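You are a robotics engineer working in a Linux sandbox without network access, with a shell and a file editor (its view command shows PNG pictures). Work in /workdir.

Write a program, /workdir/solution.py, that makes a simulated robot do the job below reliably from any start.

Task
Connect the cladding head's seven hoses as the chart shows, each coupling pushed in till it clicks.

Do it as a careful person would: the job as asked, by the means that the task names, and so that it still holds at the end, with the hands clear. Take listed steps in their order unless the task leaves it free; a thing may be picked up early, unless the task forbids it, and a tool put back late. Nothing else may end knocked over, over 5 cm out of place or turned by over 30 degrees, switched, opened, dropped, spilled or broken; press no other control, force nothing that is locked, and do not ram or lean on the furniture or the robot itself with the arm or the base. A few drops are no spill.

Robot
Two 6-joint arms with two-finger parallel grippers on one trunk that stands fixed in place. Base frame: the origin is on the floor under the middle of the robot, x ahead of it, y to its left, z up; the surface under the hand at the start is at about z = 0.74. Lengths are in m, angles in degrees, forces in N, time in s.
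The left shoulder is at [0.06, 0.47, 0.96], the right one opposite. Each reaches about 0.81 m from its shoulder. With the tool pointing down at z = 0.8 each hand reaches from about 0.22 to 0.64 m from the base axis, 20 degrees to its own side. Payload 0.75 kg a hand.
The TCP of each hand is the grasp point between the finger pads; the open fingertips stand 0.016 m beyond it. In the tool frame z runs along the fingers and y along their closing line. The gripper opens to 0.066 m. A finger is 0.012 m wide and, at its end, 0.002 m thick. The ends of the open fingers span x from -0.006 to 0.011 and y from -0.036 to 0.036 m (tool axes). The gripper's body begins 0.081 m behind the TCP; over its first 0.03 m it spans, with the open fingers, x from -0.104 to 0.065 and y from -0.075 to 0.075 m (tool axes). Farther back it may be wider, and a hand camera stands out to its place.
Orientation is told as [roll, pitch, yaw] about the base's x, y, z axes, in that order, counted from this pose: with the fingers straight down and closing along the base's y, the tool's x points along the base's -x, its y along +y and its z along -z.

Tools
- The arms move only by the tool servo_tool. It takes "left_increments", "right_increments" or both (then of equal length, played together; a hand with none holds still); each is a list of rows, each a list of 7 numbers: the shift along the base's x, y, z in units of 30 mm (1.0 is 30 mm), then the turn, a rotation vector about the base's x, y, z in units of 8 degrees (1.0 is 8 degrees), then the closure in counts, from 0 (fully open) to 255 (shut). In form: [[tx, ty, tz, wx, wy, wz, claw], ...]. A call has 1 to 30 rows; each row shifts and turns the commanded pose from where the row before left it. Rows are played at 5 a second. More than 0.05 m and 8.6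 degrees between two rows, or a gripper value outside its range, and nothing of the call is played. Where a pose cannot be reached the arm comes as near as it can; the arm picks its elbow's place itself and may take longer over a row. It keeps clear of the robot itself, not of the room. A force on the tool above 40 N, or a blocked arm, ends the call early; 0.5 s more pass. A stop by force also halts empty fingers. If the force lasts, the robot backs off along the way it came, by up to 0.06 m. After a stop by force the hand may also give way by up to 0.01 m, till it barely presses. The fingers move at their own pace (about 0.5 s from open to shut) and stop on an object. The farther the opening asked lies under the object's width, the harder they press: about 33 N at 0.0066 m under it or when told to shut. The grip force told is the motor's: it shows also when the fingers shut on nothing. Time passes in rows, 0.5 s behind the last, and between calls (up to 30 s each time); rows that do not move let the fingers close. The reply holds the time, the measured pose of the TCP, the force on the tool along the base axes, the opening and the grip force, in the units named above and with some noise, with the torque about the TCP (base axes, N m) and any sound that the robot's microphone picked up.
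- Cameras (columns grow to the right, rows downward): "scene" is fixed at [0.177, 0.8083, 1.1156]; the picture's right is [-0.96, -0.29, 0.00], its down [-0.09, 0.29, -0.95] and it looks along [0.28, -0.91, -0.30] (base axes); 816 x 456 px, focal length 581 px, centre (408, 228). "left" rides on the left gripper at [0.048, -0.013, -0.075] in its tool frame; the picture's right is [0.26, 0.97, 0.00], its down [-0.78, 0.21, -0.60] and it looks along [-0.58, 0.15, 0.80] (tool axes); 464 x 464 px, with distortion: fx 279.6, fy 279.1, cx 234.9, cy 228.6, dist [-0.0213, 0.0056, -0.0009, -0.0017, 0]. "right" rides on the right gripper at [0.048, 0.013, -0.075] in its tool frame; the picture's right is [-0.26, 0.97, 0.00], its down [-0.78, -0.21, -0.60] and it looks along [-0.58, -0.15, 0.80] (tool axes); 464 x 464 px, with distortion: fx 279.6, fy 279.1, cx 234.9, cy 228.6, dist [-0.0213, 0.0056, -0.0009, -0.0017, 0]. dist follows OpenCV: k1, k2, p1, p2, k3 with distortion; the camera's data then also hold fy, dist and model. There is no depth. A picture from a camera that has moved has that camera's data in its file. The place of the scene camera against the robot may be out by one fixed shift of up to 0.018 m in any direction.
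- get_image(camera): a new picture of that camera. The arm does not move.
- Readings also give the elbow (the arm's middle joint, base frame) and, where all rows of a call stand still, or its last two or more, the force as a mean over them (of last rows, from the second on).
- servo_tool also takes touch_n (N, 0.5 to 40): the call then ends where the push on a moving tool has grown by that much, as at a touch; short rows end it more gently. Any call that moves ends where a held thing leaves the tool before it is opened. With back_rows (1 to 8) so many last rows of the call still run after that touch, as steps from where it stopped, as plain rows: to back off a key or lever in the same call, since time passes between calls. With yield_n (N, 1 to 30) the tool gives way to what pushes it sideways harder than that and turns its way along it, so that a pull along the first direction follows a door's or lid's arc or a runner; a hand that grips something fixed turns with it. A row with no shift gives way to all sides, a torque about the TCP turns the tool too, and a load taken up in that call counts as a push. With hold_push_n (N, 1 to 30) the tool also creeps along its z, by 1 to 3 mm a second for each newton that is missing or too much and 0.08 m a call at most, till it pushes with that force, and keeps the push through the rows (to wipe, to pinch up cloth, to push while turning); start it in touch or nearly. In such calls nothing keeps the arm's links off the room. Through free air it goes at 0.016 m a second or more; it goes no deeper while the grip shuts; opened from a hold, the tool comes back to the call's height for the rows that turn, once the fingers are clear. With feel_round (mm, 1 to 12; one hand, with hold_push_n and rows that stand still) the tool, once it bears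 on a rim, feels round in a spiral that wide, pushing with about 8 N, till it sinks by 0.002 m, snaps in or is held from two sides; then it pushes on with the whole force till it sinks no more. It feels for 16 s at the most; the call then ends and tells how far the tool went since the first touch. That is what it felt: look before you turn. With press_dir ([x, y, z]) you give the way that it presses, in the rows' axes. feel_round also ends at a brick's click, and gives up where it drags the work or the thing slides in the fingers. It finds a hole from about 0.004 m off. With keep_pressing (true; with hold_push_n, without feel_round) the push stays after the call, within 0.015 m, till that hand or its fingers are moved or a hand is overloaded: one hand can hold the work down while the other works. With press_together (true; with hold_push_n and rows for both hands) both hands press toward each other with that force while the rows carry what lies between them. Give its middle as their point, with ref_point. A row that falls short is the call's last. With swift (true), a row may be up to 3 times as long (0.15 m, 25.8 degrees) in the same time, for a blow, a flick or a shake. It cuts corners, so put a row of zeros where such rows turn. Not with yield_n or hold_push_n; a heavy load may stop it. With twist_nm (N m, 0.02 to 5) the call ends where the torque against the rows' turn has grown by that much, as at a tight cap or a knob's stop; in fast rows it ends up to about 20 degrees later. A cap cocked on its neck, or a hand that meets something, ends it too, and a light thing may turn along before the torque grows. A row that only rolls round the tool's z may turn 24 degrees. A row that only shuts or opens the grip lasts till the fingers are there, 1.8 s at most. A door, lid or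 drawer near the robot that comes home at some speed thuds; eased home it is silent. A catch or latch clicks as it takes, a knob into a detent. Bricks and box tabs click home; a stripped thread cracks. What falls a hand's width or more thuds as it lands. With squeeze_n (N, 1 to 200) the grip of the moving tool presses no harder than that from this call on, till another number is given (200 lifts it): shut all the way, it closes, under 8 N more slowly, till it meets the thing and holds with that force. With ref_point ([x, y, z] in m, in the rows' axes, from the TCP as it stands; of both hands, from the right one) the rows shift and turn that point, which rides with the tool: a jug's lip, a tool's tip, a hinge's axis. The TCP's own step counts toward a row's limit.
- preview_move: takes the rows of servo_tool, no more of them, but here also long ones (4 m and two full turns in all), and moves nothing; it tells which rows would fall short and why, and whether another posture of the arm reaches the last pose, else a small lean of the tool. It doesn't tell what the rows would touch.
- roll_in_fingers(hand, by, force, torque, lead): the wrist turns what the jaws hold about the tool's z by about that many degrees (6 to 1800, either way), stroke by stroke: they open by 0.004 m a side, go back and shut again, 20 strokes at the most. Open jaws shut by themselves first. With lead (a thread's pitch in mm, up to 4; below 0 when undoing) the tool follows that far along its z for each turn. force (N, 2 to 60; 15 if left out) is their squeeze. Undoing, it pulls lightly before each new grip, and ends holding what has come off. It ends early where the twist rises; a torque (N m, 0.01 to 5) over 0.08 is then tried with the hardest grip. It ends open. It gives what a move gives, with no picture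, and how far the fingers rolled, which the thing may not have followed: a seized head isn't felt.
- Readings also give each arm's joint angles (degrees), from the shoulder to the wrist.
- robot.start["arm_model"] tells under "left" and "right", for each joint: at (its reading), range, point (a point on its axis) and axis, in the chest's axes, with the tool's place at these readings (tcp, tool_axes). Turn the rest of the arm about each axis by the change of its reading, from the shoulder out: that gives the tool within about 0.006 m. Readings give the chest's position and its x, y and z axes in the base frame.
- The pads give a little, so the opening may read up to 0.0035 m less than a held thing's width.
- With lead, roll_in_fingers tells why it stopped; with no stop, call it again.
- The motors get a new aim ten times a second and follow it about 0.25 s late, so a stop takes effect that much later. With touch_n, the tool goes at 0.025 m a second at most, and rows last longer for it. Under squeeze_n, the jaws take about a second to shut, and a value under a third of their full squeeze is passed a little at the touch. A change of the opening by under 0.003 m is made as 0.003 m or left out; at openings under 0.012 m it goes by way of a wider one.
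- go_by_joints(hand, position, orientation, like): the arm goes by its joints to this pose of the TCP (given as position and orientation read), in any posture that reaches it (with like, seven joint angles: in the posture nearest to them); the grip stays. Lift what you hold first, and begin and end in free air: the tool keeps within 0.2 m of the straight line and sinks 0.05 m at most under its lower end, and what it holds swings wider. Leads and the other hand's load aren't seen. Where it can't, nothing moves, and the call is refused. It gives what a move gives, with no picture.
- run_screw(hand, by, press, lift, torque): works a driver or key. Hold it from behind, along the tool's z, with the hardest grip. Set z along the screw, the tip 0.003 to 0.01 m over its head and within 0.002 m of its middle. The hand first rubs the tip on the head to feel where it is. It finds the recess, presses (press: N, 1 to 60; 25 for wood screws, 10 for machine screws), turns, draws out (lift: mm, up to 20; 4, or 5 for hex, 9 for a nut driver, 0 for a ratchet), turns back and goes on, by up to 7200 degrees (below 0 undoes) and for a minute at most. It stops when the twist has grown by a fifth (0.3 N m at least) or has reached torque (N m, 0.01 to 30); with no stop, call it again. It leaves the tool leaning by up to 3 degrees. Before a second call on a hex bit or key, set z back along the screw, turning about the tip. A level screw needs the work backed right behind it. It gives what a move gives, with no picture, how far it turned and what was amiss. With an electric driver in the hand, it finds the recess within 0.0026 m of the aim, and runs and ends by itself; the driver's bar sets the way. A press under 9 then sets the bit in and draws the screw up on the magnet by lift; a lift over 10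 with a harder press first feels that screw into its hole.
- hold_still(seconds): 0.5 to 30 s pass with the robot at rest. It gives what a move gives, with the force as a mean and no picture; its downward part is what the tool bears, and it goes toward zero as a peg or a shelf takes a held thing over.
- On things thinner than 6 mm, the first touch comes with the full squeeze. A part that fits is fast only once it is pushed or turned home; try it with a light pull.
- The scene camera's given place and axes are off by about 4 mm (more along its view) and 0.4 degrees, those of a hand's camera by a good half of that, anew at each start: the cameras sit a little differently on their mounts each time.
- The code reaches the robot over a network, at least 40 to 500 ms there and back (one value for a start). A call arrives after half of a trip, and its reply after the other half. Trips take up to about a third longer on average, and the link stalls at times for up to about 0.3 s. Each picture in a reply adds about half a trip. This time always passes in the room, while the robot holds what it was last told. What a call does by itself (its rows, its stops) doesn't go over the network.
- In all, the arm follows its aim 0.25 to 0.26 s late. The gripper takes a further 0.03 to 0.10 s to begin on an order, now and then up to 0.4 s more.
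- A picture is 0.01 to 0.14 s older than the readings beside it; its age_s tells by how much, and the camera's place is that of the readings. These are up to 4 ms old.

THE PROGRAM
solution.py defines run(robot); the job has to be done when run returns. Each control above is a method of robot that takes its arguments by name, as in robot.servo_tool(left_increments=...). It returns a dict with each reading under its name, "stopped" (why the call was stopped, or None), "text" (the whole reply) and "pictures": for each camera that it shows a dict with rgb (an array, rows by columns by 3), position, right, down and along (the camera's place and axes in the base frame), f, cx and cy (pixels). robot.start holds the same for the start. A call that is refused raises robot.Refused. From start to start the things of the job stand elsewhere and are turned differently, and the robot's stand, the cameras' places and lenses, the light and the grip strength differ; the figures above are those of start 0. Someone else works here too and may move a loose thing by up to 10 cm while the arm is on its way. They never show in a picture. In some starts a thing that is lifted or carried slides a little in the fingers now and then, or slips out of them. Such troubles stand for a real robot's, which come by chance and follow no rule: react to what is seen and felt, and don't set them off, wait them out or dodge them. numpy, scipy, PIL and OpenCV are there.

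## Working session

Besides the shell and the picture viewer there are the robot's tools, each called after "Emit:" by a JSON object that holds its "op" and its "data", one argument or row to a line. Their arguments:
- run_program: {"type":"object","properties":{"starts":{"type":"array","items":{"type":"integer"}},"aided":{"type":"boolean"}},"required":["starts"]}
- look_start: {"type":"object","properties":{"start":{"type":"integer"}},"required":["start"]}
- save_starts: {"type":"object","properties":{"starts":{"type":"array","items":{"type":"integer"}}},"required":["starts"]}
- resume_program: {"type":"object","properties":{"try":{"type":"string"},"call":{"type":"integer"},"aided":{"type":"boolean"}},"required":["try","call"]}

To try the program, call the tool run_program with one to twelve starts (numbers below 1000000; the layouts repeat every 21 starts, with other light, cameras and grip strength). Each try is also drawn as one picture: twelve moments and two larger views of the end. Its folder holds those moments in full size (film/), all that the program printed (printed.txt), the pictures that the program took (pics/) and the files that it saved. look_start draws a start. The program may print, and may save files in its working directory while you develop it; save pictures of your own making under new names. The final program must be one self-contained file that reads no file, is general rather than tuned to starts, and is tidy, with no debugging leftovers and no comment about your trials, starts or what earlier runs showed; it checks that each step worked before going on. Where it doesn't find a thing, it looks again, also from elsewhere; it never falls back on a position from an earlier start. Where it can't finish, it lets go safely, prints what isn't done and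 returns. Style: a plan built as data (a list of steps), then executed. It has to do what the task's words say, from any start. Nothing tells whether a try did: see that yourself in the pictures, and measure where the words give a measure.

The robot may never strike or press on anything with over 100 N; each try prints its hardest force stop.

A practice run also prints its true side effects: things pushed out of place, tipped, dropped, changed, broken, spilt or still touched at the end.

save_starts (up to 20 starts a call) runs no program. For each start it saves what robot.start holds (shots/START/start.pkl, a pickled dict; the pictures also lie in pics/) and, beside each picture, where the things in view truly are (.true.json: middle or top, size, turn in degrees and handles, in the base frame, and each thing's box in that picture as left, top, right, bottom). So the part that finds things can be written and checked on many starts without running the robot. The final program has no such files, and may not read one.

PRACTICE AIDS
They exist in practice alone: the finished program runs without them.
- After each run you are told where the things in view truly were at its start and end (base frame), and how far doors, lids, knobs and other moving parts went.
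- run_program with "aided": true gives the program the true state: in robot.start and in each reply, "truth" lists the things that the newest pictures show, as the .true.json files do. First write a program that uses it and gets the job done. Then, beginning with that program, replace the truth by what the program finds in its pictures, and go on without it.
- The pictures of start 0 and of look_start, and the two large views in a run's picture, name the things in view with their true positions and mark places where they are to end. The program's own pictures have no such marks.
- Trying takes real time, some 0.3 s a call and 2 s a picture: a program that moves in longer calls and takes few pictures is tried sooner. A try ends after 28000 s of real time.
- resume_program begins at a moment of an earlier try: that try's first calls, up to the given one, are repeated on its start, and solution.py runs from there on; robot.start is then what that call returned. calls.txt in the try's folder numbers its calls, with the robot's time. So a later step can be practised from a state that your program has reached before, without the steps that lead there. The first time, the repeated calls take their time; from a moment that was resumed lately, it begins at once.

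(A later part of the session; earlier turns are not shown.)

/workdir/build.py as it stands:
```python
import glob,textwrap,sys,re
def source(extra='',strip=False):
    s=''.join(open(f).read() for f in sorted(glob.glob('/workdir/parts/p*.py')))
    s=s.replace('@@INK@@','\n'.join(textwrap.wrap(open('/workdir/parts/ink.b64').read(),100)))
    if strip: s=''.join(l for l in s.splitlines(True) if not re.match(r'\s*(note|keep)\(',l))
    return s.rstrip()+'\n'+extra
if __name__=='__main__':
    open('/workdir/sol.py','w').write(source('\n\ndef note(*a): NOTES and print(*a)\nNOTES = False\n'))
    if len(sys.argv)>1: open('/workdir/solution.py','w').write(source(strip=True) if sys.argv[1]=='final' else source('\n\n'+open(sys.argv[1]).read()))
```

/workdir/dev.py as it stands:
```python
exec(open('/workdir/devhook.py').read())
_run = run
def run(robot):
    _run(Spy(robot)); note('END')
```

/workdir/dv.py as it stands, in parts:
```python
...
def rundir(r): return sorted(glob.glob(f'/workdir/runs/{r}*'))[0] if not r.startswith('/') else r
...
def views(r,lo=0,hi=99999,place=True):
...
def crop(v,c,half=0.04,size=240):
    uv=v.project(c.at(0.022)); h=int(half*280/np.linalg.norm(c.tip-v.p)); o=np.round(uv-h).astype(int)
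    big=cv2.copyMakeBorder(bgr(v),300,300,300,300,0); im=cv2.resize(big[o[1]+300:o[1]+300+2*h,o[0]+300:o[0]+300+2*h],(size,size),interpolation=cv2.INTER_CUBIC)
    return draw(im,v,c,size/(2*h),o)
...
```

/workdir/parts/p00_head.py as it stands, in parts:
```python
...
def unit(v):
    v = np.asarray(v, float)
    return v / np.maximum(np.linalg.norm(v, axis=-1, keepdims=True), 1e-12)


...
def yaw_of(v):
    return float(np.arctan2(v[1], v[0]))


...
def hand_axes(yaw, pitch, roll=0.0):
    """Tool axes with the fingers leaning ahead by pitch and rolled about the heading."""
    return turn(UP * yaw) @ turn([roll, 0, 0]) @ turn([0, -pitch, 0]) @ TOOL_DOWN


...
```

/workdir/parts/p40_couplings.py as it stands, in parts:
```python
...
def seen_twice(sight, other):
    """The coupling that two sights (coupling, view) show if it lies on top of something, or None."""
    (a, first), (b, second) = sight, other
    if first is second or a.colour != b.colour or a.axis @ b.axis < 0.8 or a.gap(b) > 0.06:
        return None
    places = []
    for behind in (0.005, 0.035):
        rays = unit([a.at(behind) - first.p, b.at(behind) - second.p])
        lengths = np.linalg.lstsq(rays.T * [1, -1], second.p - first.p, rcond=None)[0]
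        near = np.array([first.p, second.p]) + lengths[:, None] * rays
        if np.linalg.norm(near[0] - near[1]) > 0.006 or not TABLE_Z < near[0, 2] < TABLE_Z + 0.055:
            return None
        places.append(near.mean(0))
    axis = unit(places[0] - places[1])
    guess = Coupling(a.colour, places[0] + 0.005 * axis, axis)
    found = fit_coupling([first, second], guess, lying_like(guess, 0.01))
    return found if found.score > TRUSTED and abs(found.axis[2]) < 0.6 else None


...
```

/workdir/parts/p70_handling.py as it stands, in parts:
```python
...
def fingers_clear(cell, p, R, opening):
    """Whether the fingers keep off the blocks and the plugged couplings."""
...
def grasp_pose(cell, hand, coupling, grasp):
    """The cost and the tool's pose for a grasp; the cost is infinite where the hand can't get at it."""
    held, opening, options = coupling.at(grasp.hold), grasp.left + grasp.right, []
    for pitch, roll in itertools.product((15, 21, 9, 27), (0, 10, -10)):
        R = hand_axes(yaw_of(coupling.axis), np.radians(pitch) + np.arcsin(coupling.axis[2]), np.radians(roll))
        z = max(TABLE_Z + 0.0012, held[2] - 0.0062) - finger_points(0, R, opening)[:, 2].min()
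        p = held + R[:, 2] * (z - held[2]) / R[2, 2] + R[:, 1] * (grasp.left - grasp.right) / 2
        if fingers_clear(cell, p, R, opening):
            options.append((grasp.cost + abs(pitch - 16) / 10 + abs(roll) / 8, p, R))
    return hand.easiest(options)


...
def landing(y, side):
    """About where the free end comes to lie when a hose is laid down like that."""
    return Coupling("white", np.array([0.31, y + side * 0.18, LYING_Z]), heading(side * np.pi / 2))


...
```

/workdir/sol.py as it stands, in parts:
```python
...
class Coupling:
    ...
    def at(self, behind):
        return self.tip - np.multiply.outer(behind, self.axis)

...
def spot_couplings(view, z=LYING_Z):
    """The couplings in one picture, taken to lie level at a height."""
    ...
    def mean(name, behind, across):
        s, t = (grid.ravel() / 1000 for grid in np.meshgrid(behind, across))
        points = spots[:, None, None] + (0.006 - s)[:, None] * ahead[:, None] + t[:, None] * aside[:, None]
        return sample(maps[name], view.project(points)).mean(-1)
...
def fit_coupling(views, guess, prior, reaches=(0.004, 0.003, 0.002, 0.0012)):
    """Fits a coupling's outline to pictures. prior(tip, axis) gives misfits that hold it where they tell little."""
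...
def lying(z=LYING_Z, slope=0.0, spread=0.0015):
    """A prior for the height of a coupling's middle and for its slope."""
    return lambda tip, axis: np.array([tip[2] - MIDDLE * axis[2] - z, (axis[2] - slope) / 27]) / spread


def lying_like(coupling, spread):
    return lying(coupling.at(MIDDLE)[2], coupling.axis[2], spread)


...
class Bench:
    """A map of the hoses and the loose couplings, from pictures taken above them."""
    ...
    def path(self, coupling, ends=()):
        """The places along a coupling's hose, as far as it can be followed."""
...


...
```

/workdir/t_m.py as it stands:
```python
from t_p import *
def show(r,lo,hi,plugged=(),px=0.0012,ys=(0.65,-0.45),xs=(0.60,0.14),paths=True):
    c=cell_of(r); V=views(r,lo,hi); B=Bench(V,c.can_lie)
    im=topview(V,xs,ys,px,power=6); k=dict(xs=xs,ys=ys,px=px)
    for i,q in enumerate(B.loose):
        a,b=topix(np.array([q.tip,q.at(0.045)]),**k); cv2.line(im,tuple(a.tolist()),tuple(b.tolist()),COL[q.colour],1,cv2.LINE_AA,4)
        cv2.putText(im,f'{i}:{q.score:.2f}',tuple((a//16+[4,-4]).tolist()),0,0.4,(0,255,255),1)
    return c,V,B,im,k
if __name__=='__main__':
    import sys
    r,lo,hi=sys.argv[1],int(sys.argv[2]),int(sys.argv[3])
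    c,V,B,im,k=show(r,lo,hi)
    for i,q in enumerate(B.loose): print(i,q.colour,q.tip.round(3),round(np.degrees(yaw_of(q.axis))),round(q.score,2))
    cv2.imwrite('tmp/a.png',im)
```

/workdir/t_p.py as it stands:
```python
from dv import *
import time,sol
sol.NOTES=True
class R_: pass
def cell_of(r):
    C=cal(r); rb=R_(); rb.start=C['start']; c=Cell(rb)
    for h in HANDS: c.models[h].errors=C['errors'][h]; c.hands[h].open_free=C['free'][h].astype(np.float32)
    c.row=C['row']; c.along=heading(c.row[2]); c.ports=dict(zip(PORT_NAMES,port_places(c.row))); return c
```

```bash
        note("   line", port, gap, "moved", ((now.tip - held.tip) * 1000).round(1), round(np.degrees(np.arcsin(now.axis[2]) - np.arcsin(held.axis[2])), 1), "score", round(now.score, 2), "hole", pixel is not None and ((mouth - cell.ports[port]) * 1000).round(1))
        if now.score < 0.2 or not 0.0 < now.axis[2] < 0.6 or not 0.012 < -now.tip[0] < 0.042:
            raise Trouble("the coupling has shifted too far in the fingers")
        if gap < 0.02 and now.gap(last) < 0.002:
            break
    R = turn(np.cross(R @ now.axis, along)) @ R
    return mouth - R @ now.tip, R


class Line:
    """A hand's way into a port, through the pose p, R."""

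    def __init__(self, hand, p, R, along):
        self.hand, self.p, self.R, self.along = hand, p, R, along

    def depth(self):
        return (self.hand.p - self.p) @ self.along

    def load(self):
        return -self.hand.force @ self.along

    def go_on(self, further, harder=0.0):
        self.hand.step(self.p + (self.depth() + further) * self.along, self.R, harder * self.along,
                       rows=1 + int(harder / 5))


def start_in(cell, hand, held, port):
    """Puts a held coupling's nipple well into a port, so that it stays there by itself."""
    along = cell.along
    cell.heard.discard("snap")
    for higher, by_feel in ENTRIES:
        p, R = line_up(cell, hand, held, port)
        cell.doubtful[port] = held.colour
        line = Line(hand, p + higher * UP, R, along)
        for gap in (0.008, 0.004, 0.0015):
            hand.step(line.p - gap * along, R)
        check_hold(hand)
        lead, idle = hand.lead(), line.load()
        note("   front", ((hand.p - p) * 1000).round(1), hand.force)
        if by_feel:
            hand.feel_round(along)
            line.p = hand.p - line.depth() * along
        else:
            line.go_on(0.0035)
        for _ in range(7):
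            line.go_on(0.002, 1.5)
            note("      in", ((hand.p - p) * 1000).round(1), hand.force)
            if hand.stopped or line.depth() > 0.0085 or line.load() - idle > (12 if line.depth() > 0.0035 else 7):
                break
        view = hand.look()
        now = track(view, held).in_base(*view.tool)
        hand.ease(lead)
        note("   entered?", round(cell.depth_in(port, now) * 1000, 1), "score", round(now.score, 2), "feel", by_feel, "eased", hand.force)
        check_hold(hand)
        if "snap" in cell.heard or cell.depth_in(port, now) > 0.007:
            hand.grip(0.021)
            cell.plugged[port] = now
            del cell.doubtful[port]
            return
        held = track(view, held, (cell.ports[port] + 0.0005 * along, along))
        for _ in range(4):
            if line.depth() > -0.01:
                line.go_on(-0.007)
    raise Trouble("the nipple did not go into the port")


def press_home(cell, hand, R):
    """Pushes a gripped hose on till its coupling clicks, and rocks it when the arm can give little more."""
    line, lead, at_most = Line(hand, hand.p, R, cell.along), hand.lead(), 0

    def over():
        return hand.stopped or "snap" in cell.heard or hand.width < HOSE_WIDTHS[0] or line.depth() > 0.022

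    def spare():
        return min(hand.spare_push(cell.along), MOST_PUSH - line.load())
    for _ in range(16):
        line.go_on(0.0005, np.clip(spare(), 0.0, 6.0 if line.load() < 14 else 3.5))
        note("      push", ((hand.p - line.p) * 1000).round(1), hand.force, "spare", round(hand.spare_push(cell.along), 1), "snap" * ("snap" in cell.heard))
        at_most += spare() < 1.5
        if not over() and (spare() < 5 or line.load() > 22):
            hand.rock(cell.along)
            note("      rock", ((hand.p - line.p) * 1000).round(1), hand.force, "spare", round(hand.spare_push(cell.along), 1), "snap" * ("snap" in cell.heard))
        if over() or at_most > 3:
            break
    hand.ease(lead)


def push_home(cell, hand, port):
    """Takes a started coupling by the hose behind its ferrule, and pushes it in till it clicks."""
    R = hand.R
    for _ in range(3):
        depth = cell.depth_in(port, cell.plugged[port])
        p = cell.ports[port] + (depth - FERRULE_END - 0.007) * cell.along - R @ PADS
        hand.step(p, R, rows=2)
        hand.settle(p, R, tries=2)
        hand.grip(SHUT)
        note("   regrip", ((hand.p - p) * 1000).round(1), hand.width, hand.force)
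        if HOSE_WIDTHS[0] < hand.width < HOSE_WIDTHS[1]:
            press_home(cell, hand, R)
        hand.grip(0.021)
        if "snap" in cell.heard:
            return
        found = cell.in_port(hand.look(), port, cell.plugged[port].colour)
        if found is None:
            break
        cell.plugged[port] = found
    raise Trouble("the coupling did not click")


def come_over(cell, port, attempt):
    """Brings a hand's open fingers down round a started coupling."""
    costs = plug_costs(cell, port)
    hands = sorted((hand for hand in costs if np.isfinite(costs[hand])), key=costs.get)
    if not hands:
        raise Trouble("the port is out of reach")
    hand = cell.call(hands[attempt % len(hands)])
    R = plugging(cell, hand, USUAL_HOLD, port)[1]
    p = cell.plugged[port].at(FERRULE_END + 0.007) - R @ PADS
    hand.opening = 0.021
    hand.travel([(p - 0.07 * R[:, 2], R)])
    for above in (0.035, 0.015):
        hand.step(p - above * R[:, 2], R, rows=2)
    return hand


EOF
cat > parts/p90_plan.py <<'EOF'
# ---------------------------------------------------------------- the steps

PASSING_COST = 8.0


@dataclass(eq=False)
class Hose:
    """A line of the chart, with what helps to know its hose's free end once the other is plugged."""
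    colour: str
    ports: tuple
    others: list = field(default_factory=list)  # the couplings as they lay before it was lifted
    free_end: Coupling = None  # about where its free end should lie

    def __str__(self):
        return f"the {self.colour} hose from {self.ports[0]} to {self.ports[1]}"

    def count(self, ports):
        return sum(port in ports for port in self.ports)


def doubt(cell, coupling):
    """A cost for a coupling that is ill seen, or that a hand has failed to take up."""
    misses = sum(missed.colour == coupling.colour and missed.gap(coupling) < 0.015 for missed in cell.missed)
    return 6.0 * misses + 10.0 * (coupling.score < TRUSTED)


def fetch_costs(cell, coupling, grasp):
    """For each hand: what it costs to get a coupling into it, and the hand that has to take it up."""
    direct = {hand: grasp_pose(cell, hand, coupling, grasp)[0] for hand in cell.hands.values()}
    return {hand: min((direct[hand], hand), (direct[cell.other(hand)] + PASSING_COST, cell.other(hand)),
                      key=lambda option: option[0]) for hand in direct}


def beginnings(cell, hose):
    """The ways to begin a hose: cost, port, hand, and the side on which its free end is laid."""
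    options = []
    for (port, last), side in itertools.product((hose.ports, hose.ports[::-1]), (1, -1)):
        y = cell.ports[port][1]
        for hand, cost in plug_costs(cell, port).items():
            if np.isfinite(cost):
                cost += 0.5 * max(pose[0] for pose in laying(hand, USUAL_HOLD, y, side))
                cost += 3 * (side * (cell.ports[last][1] - y) < 0) + 20 * (abs(y + side * 0.2) > 0.54)
            if np.isfinite(cost):
                fetch = fetch_costs(cell, landing(y, side), OPEN_GRASP)
                cost += min(fetch[taker][0] + more for taker, more in plug_costs(cell, last).items())
                options.append((cost, port, hand, side))
    return options


def start_first_end(cell, hose, attempt):
    """Starts one end of a loose hose in one of its ports, or passes it to the hand that can."""
    if any(other.colour == hose.colour and other.count(cell.plugged) == 1 for other in cell.hoses):
        raise Trouble("a hose of the same colour has to be finished first")
    bench, options, ways = cell.survey(closely=attempt > 2), [], beginnings(cell, hose)
    for coupling in bench.of_colour(hose.colour):
        grasp, curl = find_grasp(coupling, bench.clutter), bench.curl(coupling)
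        fetch = fetch_costs(cell, coupling, grasp)
        options += [(cost + fetch[hand][0] + doubt(cell, coupling) + 2.5 * (curl != side),
                     coupling, grasp, fetch[hand][1], port, hand, side) for cost, port, hand, side in ways]
    options = [option for option in options if np.isfinite(option[0])]
    if not options:
        raise Trouble(f"no loose {hose.colour} coupling can be taken up")
    cost, coupling, grasp, giver, port, hand, side = min(options, key=lambda option: option[0])
    note("FIRST", hose.colour, port, hand.name, "side", side, "curl", bench.curl(coupling), "giver", giver.name, "cost", round(cost, 1), "at", coupling.tip, "of", len(bench.of_colour(hose.colour)))
    held = take_up(cell, giver, coupling, grasp)
    if giver is hand:
        hose.others, hose.free_end = bench.loose, landing(cell.ports[port][1], side)
        hang_and_lay(hand, held, cell.ports[port][1], side)
        start_in(cell, hand, held, port)
    else:
        place = passing_place(giver, bench)
        hang_and_lay(giver, held, place.tip[1] + giver.side * 0.03, giver.side)
        put_down(giver, held, place)


def find_free_end(cell, hose, bench):
    """The loose coupling that is on the same hose as the plugged one, or None where that isn't clear."""
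    plugged = cell.seated(next(port for port in hose.ports if port in cell.plugged), hose.colour)
    costs = bench.mates(plugged)
    for coupling in costs:
        unmoved = any(other.colour == hose.colour and other.gap(coupling) < 0.006 for other in hose.others)
        costs[coupling] += (15.0 * unmoved + 8.0 * (coupling.score < TRUSTED)
                            + min(6.0, np.linalg.norm(coupling.tip - hose.free_end.tip) / 0.025))
    order = sorted(costs, key=costs.get)
    note("mates", [(c.tip[:2].round(3).tolist(), float(round(costs[c], 1)), float(round(bench.way(c, plugged)[0], 1))) for c in order[:2]], len(costs))
    if sum(other.colour == hose.colour and other.count(cell.plugged) < 2 for other in cell.hoses) == 1:
        return min(order, key=lambda coupling: costs[coupling] + doubt(cell, coupling), default=None)
    best, second = (sorted(costs.values()) + [np.inf] * 2)[:2]
    return order[0] if best < 32 and second > best + 6 else None


def start_second_end(cell, hose, attempt):
    """Starts the free end of a begun hose in its other port, or passes it to the hand that can."""
    port = next(port for port in hose.ports if port not in cell.plugged)
    bench = cell.survey(closely=attempt > 0)
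    coupling = find_free_end(cell, hose, bench)
    if coupling is None:
        raise Trouble("the hose's free end can't be made out")
    hose.free_end, grasp = coupling, find_grasp(coupling, bench.clutter)
    fetch = fetch_costs(cell, coupling, grasp)
    costs = {hand: fetch[hand][0] + cost for hand, cost in plug_costs(cell, port).items()}
    hand = min(costs, key=costs.get)
    giver = fetch[hand][1]
    note("SECOND", hose.colour, port, hand.name, "giver", giver.name, "cost", round(costs[hand], 1), "at", coupling.tip, round(np.degrees(yaw_of(coupling.axis))))
    if np.isinf(costs[hand]):
        raise Trouble("the hose's free end can't be taken up")
    held = take_up(cell, giver, coupling, grasp)
    if giver is hand:
        carry(hand, held, cell.ports[port][1])
        start_in(cell, hand, held, port)
    else:
        hose.free_end = passing_place(giver, bench)
        carry(giver, held, hose.free_end.tip[1])
        put_down(giver, held, hose.free_end)


def click_in(cell, hose, attempt):
    """Pushes a hose's started coupling home."""
    port = next(port for port in hose.ports if port in cell.plugged and port not in cell.clicked)
    near = [hand for hand in cell.hands.values() if np.linalg.norm(hand.p - cell.plugged[port].at(MIDDLE)) < 0.025]
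    if not near:
        cell.heard.discard("snap")
    hand = near[0] if near else come_over(cell, port, attempt)
    cell.doubtful[port] = hose.colour
    if "snap" not in cell.heard:
        push_home(cell, hand, port)
    del cell.doubtful[port]
    cell.clicked.add(port)
    cell.checked = False
    note("PLUGGED", port)
    hand.rise()


def check_ports(cell, _attempt):
    cell.doubtful.update({port: coupling.colour for port, coupling in cell.plugged.items()})
    cell.inspect()
    cell.checked = True


def clear_hands(cell, _attempt):
    for hand in cell.hands.values():
        let_go(cell, hand)
        cell.rest(hand)


# ---------------------------------------------------------------- the plan

ROUNDS = 3
MOST_TROUBLES = 45


@dataclass
class Step:
    title: str
    act: Callable[[int], None]  # is given the number of the attempt
    done: Callable[[], bool]
    ready: Callable[[], bool] = lambda: True
    attempts: int = 3


def hoses_on_chart(letters):
    """The hoses in the order of work: the green one lies among the white ones, and long spans go under short ones."""
    white = sorted(zip("1234", letters), key=lambda ports: PORT_NAMES.index(ports[0]) - PORT_NAMES.index(ports[1]))
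    return [Hose("green", ("ARGON", "GAS")), *(Hose("white", ports) for ports in white),
            Hose("blue", ("COLD", "IN")), Hose("red", ("WARM", "OUT"))]


def hose_steps(cell, hose):
    def started():
        return hose.count(cell.plugged)

    def home():
        return hose.count(cell.clicked)
    return [
        Step(f"start one end of {hose}", partial(start_first_end, cell, hose), lambda: started() > 0, attempts=6),
        Step(f"click in one end of {hose}", partial(click_in, cell, hose), lambda: home() > 0,
             ready=lambda: started() > 0),
        Step(f"start the other end of {hose}", partial(start_second_end, cell, hose), lambda: started() == 2,
             ready=lambda: started() == 1 and home() == 1, attempts=6),
        Step(f"click in the other end of {hose}", partial(click_in, cell, hose), lambda: home() == 2,
             ready=lambda: started() == 2),
    ]


def make_plan(cell):
    cell.hoses = hoses_on_chart(cell.letters)
    return [*(step for hose in cell.hoses for step in hose_steps(cell, hose)),
            Step("look that every coupling sits in its port", partial(check_ports, cell), lambda: cell.checked),
            Step("take the hands clear", partial(clear_hands, cell),
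                 lambda: all(cell.resting(hand) for hand in cell.hands.values()))]


def execute(cell, plan):
    """Works through a plan, again where steps are left over, and gives those that stay undone."""
    troubles = 0
    for _, step in itertools.product(range(ROUNDS), plan):
        for attempt in range(step.attempts):
            if step.done() or not step.ready() or troubles >= MOST_TROUBLES:
                break
            try:
                step.act(attempt)
            except Trouble as trouble:
                troubles += 1
                print(f"{step.title}: {trouble}")
                note("TROUBLE", trouble)
                for hand in cell.hands.values():
                    let_go(cell, hand)
                with contextlib.suppress(Trouble):
                    cell.inspect()
    return [step for step in plan if not step.done()]


def run(robot):
    cell = Cell(robot)
    undone = execute(cell, [Step("find the ports and read the chart", cell.gauge_arms,
                                 lambda: cell.letters is not None, attempts=2)])
    undone = undone or execute(cell, make_plan(cell))
    for step in undone:
        print("Not done:", step.title)
    if not undone:
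        print("All seven hoses are connected.")
EOF
rm parts/p70_skills.py parts/p90_run.py
sed -i 's/        self.checked = False$/&/' parts/p60_cell.py
python3 - <<'EOF'
s=open('/workdir/parts/p60_cell.py').read()
s=s.replace("        self.checked = False\n","        self.hoses = []\n        self.checked = False\n",1)
open('/workdir/parts/p60_cell.py','w').write(s)
s=open('/workdir/t_p.py').read()
s=s[:s.index("if __name__")]
open('/workdir/t_p.py','w').write(s)
s=open('/workdir/t_m.py').read()
s=s.replace("B=Bench(V)","B=Bench(V,c.can_lie)")
open('/workdir/t_m.py','w').write(s)
EOF
python3 build.py dev.py && cat > tmp/t1.py <<'EOF'
import sys; sys.path.insert(0,'/workdir')
from t_m import *
for r,lo,hi in (('014_start2',549,572),('014_start2',1309,1332),('014_start1',1002,1026),('014_start2',248,258),('014_start2',427,437),('014_start15',31,41),('014_start20',31,41)):
    t=time.time(); c,V,B,im,k=show(r,lo,hi); print(r,lo,len(V),round(time.time()-t,1))
    print('   ',[(q.colour[0],*q.tip.round(3).tolist(),round(q.score,2)) for q in B.loose])
    cv2.imwrite(f'tmp/m{lo}.png',im)
EOF
python3 tmp/t1.py
```

```text
014_start2 549 12 2.0
    [('b', 0.454, -0.009, 0.746, 0.91), ('b', 0.455, -0.019, 0.746, 0.89), ('w', 0.495, -0.075, 0.746, 0.88), ('r', 0.569, -0.266, 0.747, 0.86), ('r', 0.542, -0.219, 0.747, 0.84), ('w', 0.527, -0.118, 0.747, 0.79), ('w', 0.438, 0.277, 0.747, 0.76), ('w', 0.43, 0.265, 0.748, 0.74), ('w', 0.501, -0.009, 0.747, 0.73)]
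014_start2 1309 12 1.8
    [('r', 0.55, -0.156, 0.747, 0.99), ('w', 0.438, 0.276, 0.748, 0.79), ('w', 0.54, -0.123, 0.747, 0.78), ('w', 0.499, -0.073, 0.747, 0.77), ('w', 0.431, 0.265, 0.748, 0.74), ('w', 0.501, -0.009, 0.747, 0.7)]
014_start1 1002 12 1.6
    [('r', 0.549, -0.304, 0.747, 0.83), ('g', 0.532, -0.295, 0.747, 0.39)]
014_start2 248 6 1.0
    [('w', 0.327, 0.172, 0.747, 1.0), ('w', 0.423, 0.358, 0.747, 1.0), ('w', 0.433, 0.318, 0.746, 1.0), ('b', 0.455, -0.019, 0.747, 0.9), ('w', 0.438, 0.493, 0.747, 0.88), ('w', 0.464, 0.445, 0.747, 0.88), ('r', 0.57, -0.266, 0.747, 0.85), ('b', 0.45, 0.01, 0.747, 0.85), ('w', 0.495, -0.075, 0.747, 0.82), ('w', 0.528, -0.118, 0.747, 0.76), ('r', 0.543, -0.219, 0.747, 0.71)]
014_start2 427 6 0.9
    [('w', 0.293, 0.394, 0.747, 1.0), ('r', 0.57, -0.266, 0.746, 0.93), ('b', 0.454, -0.008, 0.746, 0.89), ('w', 0.441, 0.159, 0.747, 0.88), ('w', 0.496, -0.075, 0.747, 0.87), ('b', 0.455, -0.02, 0.746, 0.85), ('r', 0.543, -0.219, 0.747, 0.78), ('w', 0.492, -0.012, 0.747, 0.78), ('w', 0.527, -0.118, 0.746, 0.77)]
014_start15 31 6 0.9
    [('w', 0.407, 0.314, 0.747, 1.0), ('w', 0.387, 0.264, 0.747, 1.0), ('w', 0.442, -0.181, 0.746, 1.0), ('w', 0.448, -0.235, 0.746, 0.94), ('w', 0.509, 0.21, 0.747, 0.94), ('g', 0.452, 0.071, 0.746, 0.94), ('w', 0.51, 0.264, 0.747, 0.93), ('g', 0.471, 0.121, 0.747, 0.91), ('w', 0.447, 0.004, 0.747, 0.88), ('b', 0.508, 0.003, 0.746, 0.88), ('r', 0.547, -0.33, 0.747, 0.87), ('w', 0.443, -0.049, 0.747, 0.78), ('b', 0.532, -0.046, 0.747, 0.77), ('r', 0.522, -0.281, 0.747, 0.76)]
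014_start20 31 6 1.0
    [('w', 0.433, 0.416, 0.747, 1.0), ('w', 0.42, 0.364, 0.747, 1.0), ('r', 0.447, -0.332, 0.747, 1.0), ('w', 0.487, 0.069, 0.746, 0.94), ('w', 0.491, 0.303, 0.746, 0.93), ('w', 0.497, 0.25, 0.746, 0.91), ('r', 0.453, -0.279, 0.747, 0.88), ('w', 0.485, 0.015, 0.747, 0.88), ('g', 0.505, 0.163, 0.747, 0.88), ('b', 0.46, -0.039, 0.747, 0.87), ('b', 0.45, -0.093, 0.747, 0.85), ('w', 0.51, -0.152, 0.747, 0.85), ('w', 0.505, -0.206, 0.746, 0.82), ('g', 0.496, 0.11, 0.747, 0.79)]
```

```bash
cd /workdir && cat > tmp/t2.py <<'EOF'
import sys; sys.path.insert(0,'/workdir')
from t_m import *
c=cell_of('014_start2'); V=views('014_start2',549,572)
ims=[]
for v in V:
    S=[q for q in spot_couplings(v) if q.colour=='white' and q.tip[1]>0.15]
    for q in S:
        f=fit_coupling([v],q,lying(),reaches=(0.003,0.002)); print(v.n,v.p.round(3),q.tip.round(3),round(q.score,2),f.tip.round(3),round(np.degrees(yaw_of(f.axis))),round(f.score,2)); ims.append(crop(v,f,0.05,260))
cv2.imwrite('tmp/a.png',np.hstack(ims))
EOF
python3 tmp/t2.py
```

```text
553 [0.303 0.205 1.071] [0.437 0.277 0.747] 0.98 [0.438 0.277 0.747] -37 0.76
555 [0.366 0.297 1.063] [0.431 0.265 0.747] 0.97 [0.43  0.265 0.748] -55 0.74
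```

View /workdir/tmp/a.png

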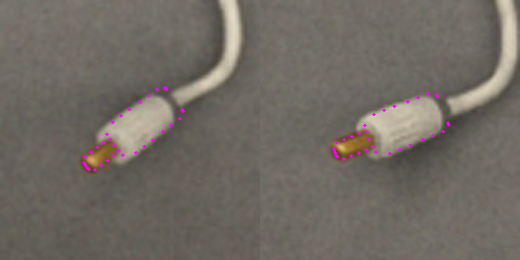

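```bash
cd /workdir && cat > tmp/t2.py <<'EOF'
import sys; sys.path.insert(0,'/workdir')
from t_m import *
c=cell_of('014_start2'); V=views('014_start2',549,572)
F=[]
for v in V:
    for q in spot_couplings(v):
        if q.colour=='white' and q.tip[1]>0.15: F.append((fit_coupling([v],q,lying(),reaches=(0.003,0.002)),v))
(a,first),(b,second)=F
P=[]
for behind in (0.005,0.035):
    rays = unit([a.at(behind) - first.p, b.at(behind) - second.p])
    lengths = np.linalg.lstsq(rays.T * [1, -1], second.p - first.p, rcond=None)[0]
    near = np.array([first.p, second.p]) + lengths[:, None] * rays; print(near); P.append(near.mean(0))
axis=unit(P[0]-P[1]); g=Coupling('white',P[0]+0.005*axis,axis); f=fit_coupling([first,second],g,lying_like(g,0.01)); print(g,f)
print([ (t['name'],t.get('middle')) for t in first.truth if 'coupling' in str(t)][:12] if first.truth else None)
cv2.imwrite('tmp/a.png',np.hstack([crop(v,f,0.05,260) for v in (first,second)]+[cv2.resize(bgr(first),(260,260))]))
EOF
python3 tmp/t2.py
```

```text
[[0.4208 0.2723 0.78  ]
 [0.4209 0.2723 0.78  ]]
[[0.4069 0.2952 0.7571]
 [0.4085 0.2941 0.7573]]
Coupling(colour='white', tip=array([0.4227, 0.269 , 0.7833]), axis=array([ 0.3803, -0.6465,  0.6614]), score=0.0) Coupling(colour='white', tip=array([0.4222, 0.2693, 0.784 ]), axis=array([ 0.3357, -0.6221,  0.7073]), score=0.9082097446217257)
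[('white hose coupling', None), ('white hose coupling', None), ('white hose coupling', None), ('white hose coupling', None), ('white hose coupling', None), ('white hose coupling', None), ('white hose coupling', None), ('white hose coupling', None), ('blue hose coupling', None), ('blue hose coupling', None)]
```

View /workdir/tmp/a.png

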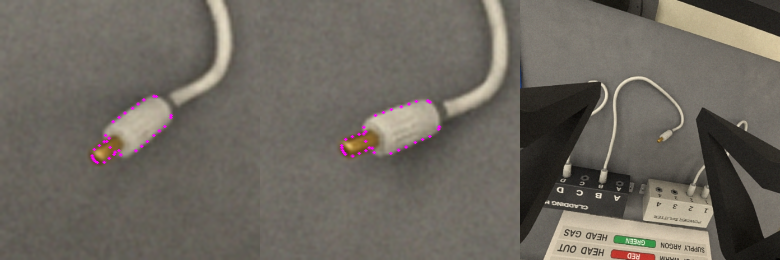

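```bash
cd /workdir && python3 - <<'EOF'
s=open('parts/p40_couplings.py').read()
s=s.replace("abs(found.axis[2]) < 0.6 else None","abs(found.axis[2]) < 0.87 else None").replace("a.axis @ b.axis < 0.8 or","a.axis @ b.axis < 0.7 or").replace("TABLE_Z + 0.055:","TABLE_Z + 0.07:")
open('parts/p40_couplings.py','w').write(s)
s=open('parts/p70_handling.py').read()
s=s.replace('''    for pitch, roll in itertools.product((15, 21, 9, 27), (0, 10, -10)):
        R = hand_axes(yaw_of(coupling.axis), np.radians(pitch) + np.arcsin(coupling.axis[2]), np.radians(roll))
''','''    slope = np.degrees(np.arcsin(coupling.axis[2]))
    for pitch, roll in itertools.product((15, 21, 9, 27, 4), (0, 10, -10)):
        R = hand_axes(yaw_of(coupling.axis), np.radians(pitch + slope), np.radians(roll))
''').replace("        if fingers_clear(cell, p, R, opening):\n            options.append((grasp.cost","        if -20 < pitch + slope < 40 and fingers_clear(cell, p, R, opening):\n            options.append((grasp.cost")
open('parts/p70_handling.py','w').write(s)
EOF
python3 build.py dev.py; cat > tmp/t3.py <<'EOF'
import sys; sys.path.insert(0,'/workdir')
from t_m import *
import re
for r in ('014_start2','014_start15','014_start20','014_start1'):
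    c=cell_of(r); c.hoses=hoses_on_chart('BDAC'); S=None; n=0
    for l in open(rundir(r)+'/notes.txt'):
        m=re.search(r'SURVEY (.*)',l)
        if m: S=eval(m[1])
        m=re.search(r'FIRST (\w+) (\w+) \w+ side (\S+)',l)
        if m: first=(S,m[2],int(m[3]))
        m=re.search(r'PLUGGED (\w+)',l)
        if m: c.plugged[m[1]]=None
        m=re.search(r'SECOND white (\w+)',l)
        if m:
            h=[h for h in c.hoses if m[1] in h.ports][0]
            h.others=Bench(views(r,first[0][0],first[0][-1]),c.can_lie).loose; h.free_end=landing(c.ports[first[1]][1],first[2])
            print(r,m[1],end=' '); q=find_free_end(c,h,Bench(views(r,S[0],S[-1]),c.can_lie)); n+=1
            if q is None: print('   NONE')
            if n>=5: break
EOF
python3 tmp/t3.py; python3 t_m.py 014_start2 549 572
```

```text
014_start2 D mates [([0.327, 0.172], 10.4, 2.5), ([0.423, 0.358], 36.7, 15.7)] 7
014_start2 1 mates [([0.293, 0.394], 12.5, 3.2), ([0.492, -0.012], 37.8, 9.2)] 5
014_start15 D mates [([0.314, 0.066], 9.4, 8.1), ([0.387, 0.265], 46.0, 40.0)] 6
014_start15 D mates [([0.323, 0.071], 8.3, 7.1), ([0.385, 0.264], 54.7, 40.0)] 7
014_start15 B mates [([0.339, 0.103], 11.1, 9.3), ([0.386, 0.264], 54.2, 40.0)] 5
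014_start15 4 mates [([0.283, 0.245], 4.5, 2.8), ([0.443, -0.181], 55.0, 40.0)] 3
014_start15 A mates [([0.283, 0.038], 4.7, 3.3)] 1
014_start20 2 mates [([0.29, 0.257], 3.8, 2.6), ([0.528, 0.072], 16.0, 7.8)] 7
014_start20 1 mates [([0.293, 0.335], 8.7, 7.6), ([0.529, 0.014], 41.4, 19.0)] 5
014_start20 4 mates [([0.298, 0.279], 3.6, 3.1), ([0.521, -0.209], 54.8, 40.0)] 3
014_start20 A mates [([0.296, 0.118], 13.6, 13.0)] 1
014_start1 D mates [([0.323, 0.063], 5.4, 3.8), ([0.524, -0.043], 40.3, 40.0)] 7
014_start1 D mates [([0.37, 0.078], 6.8, 4.2), ([0.524, -0.043], 39.6, 40.0)] 7
014_start1 1 mates [([0.298, 0.296], 7.3, 5.6), ([0.298, -0.043], 19.5, 13.0)] 5
014_start1 4 mates [([0.294, -0.062], 14.7, 8.7), ([0.44, -0.266], 39.0, 40.0)] 3
014_start1 3 mates [([0.333, 0.243], 15.2, 12.9)] 1
0 white [0.422 0.269 0.784] -62 0.91
1 blue [ 0.454 -0.009  0.746] 5 0.91
2 blue [ 0.455 -0.019  0.746] 22 0.89
3 white [ 0.495 -0.075  0.746] 32 0.88
4 red [ 0.569 -0.266  0.747] 29 0.86
5 red [ 0.542 -0.219  0.747] 30 0.84
6 white [ 0.527 -0.118  0.747] 33 0.79
7 white [ 0.501 -0.009  0.747] -63 0.73
```

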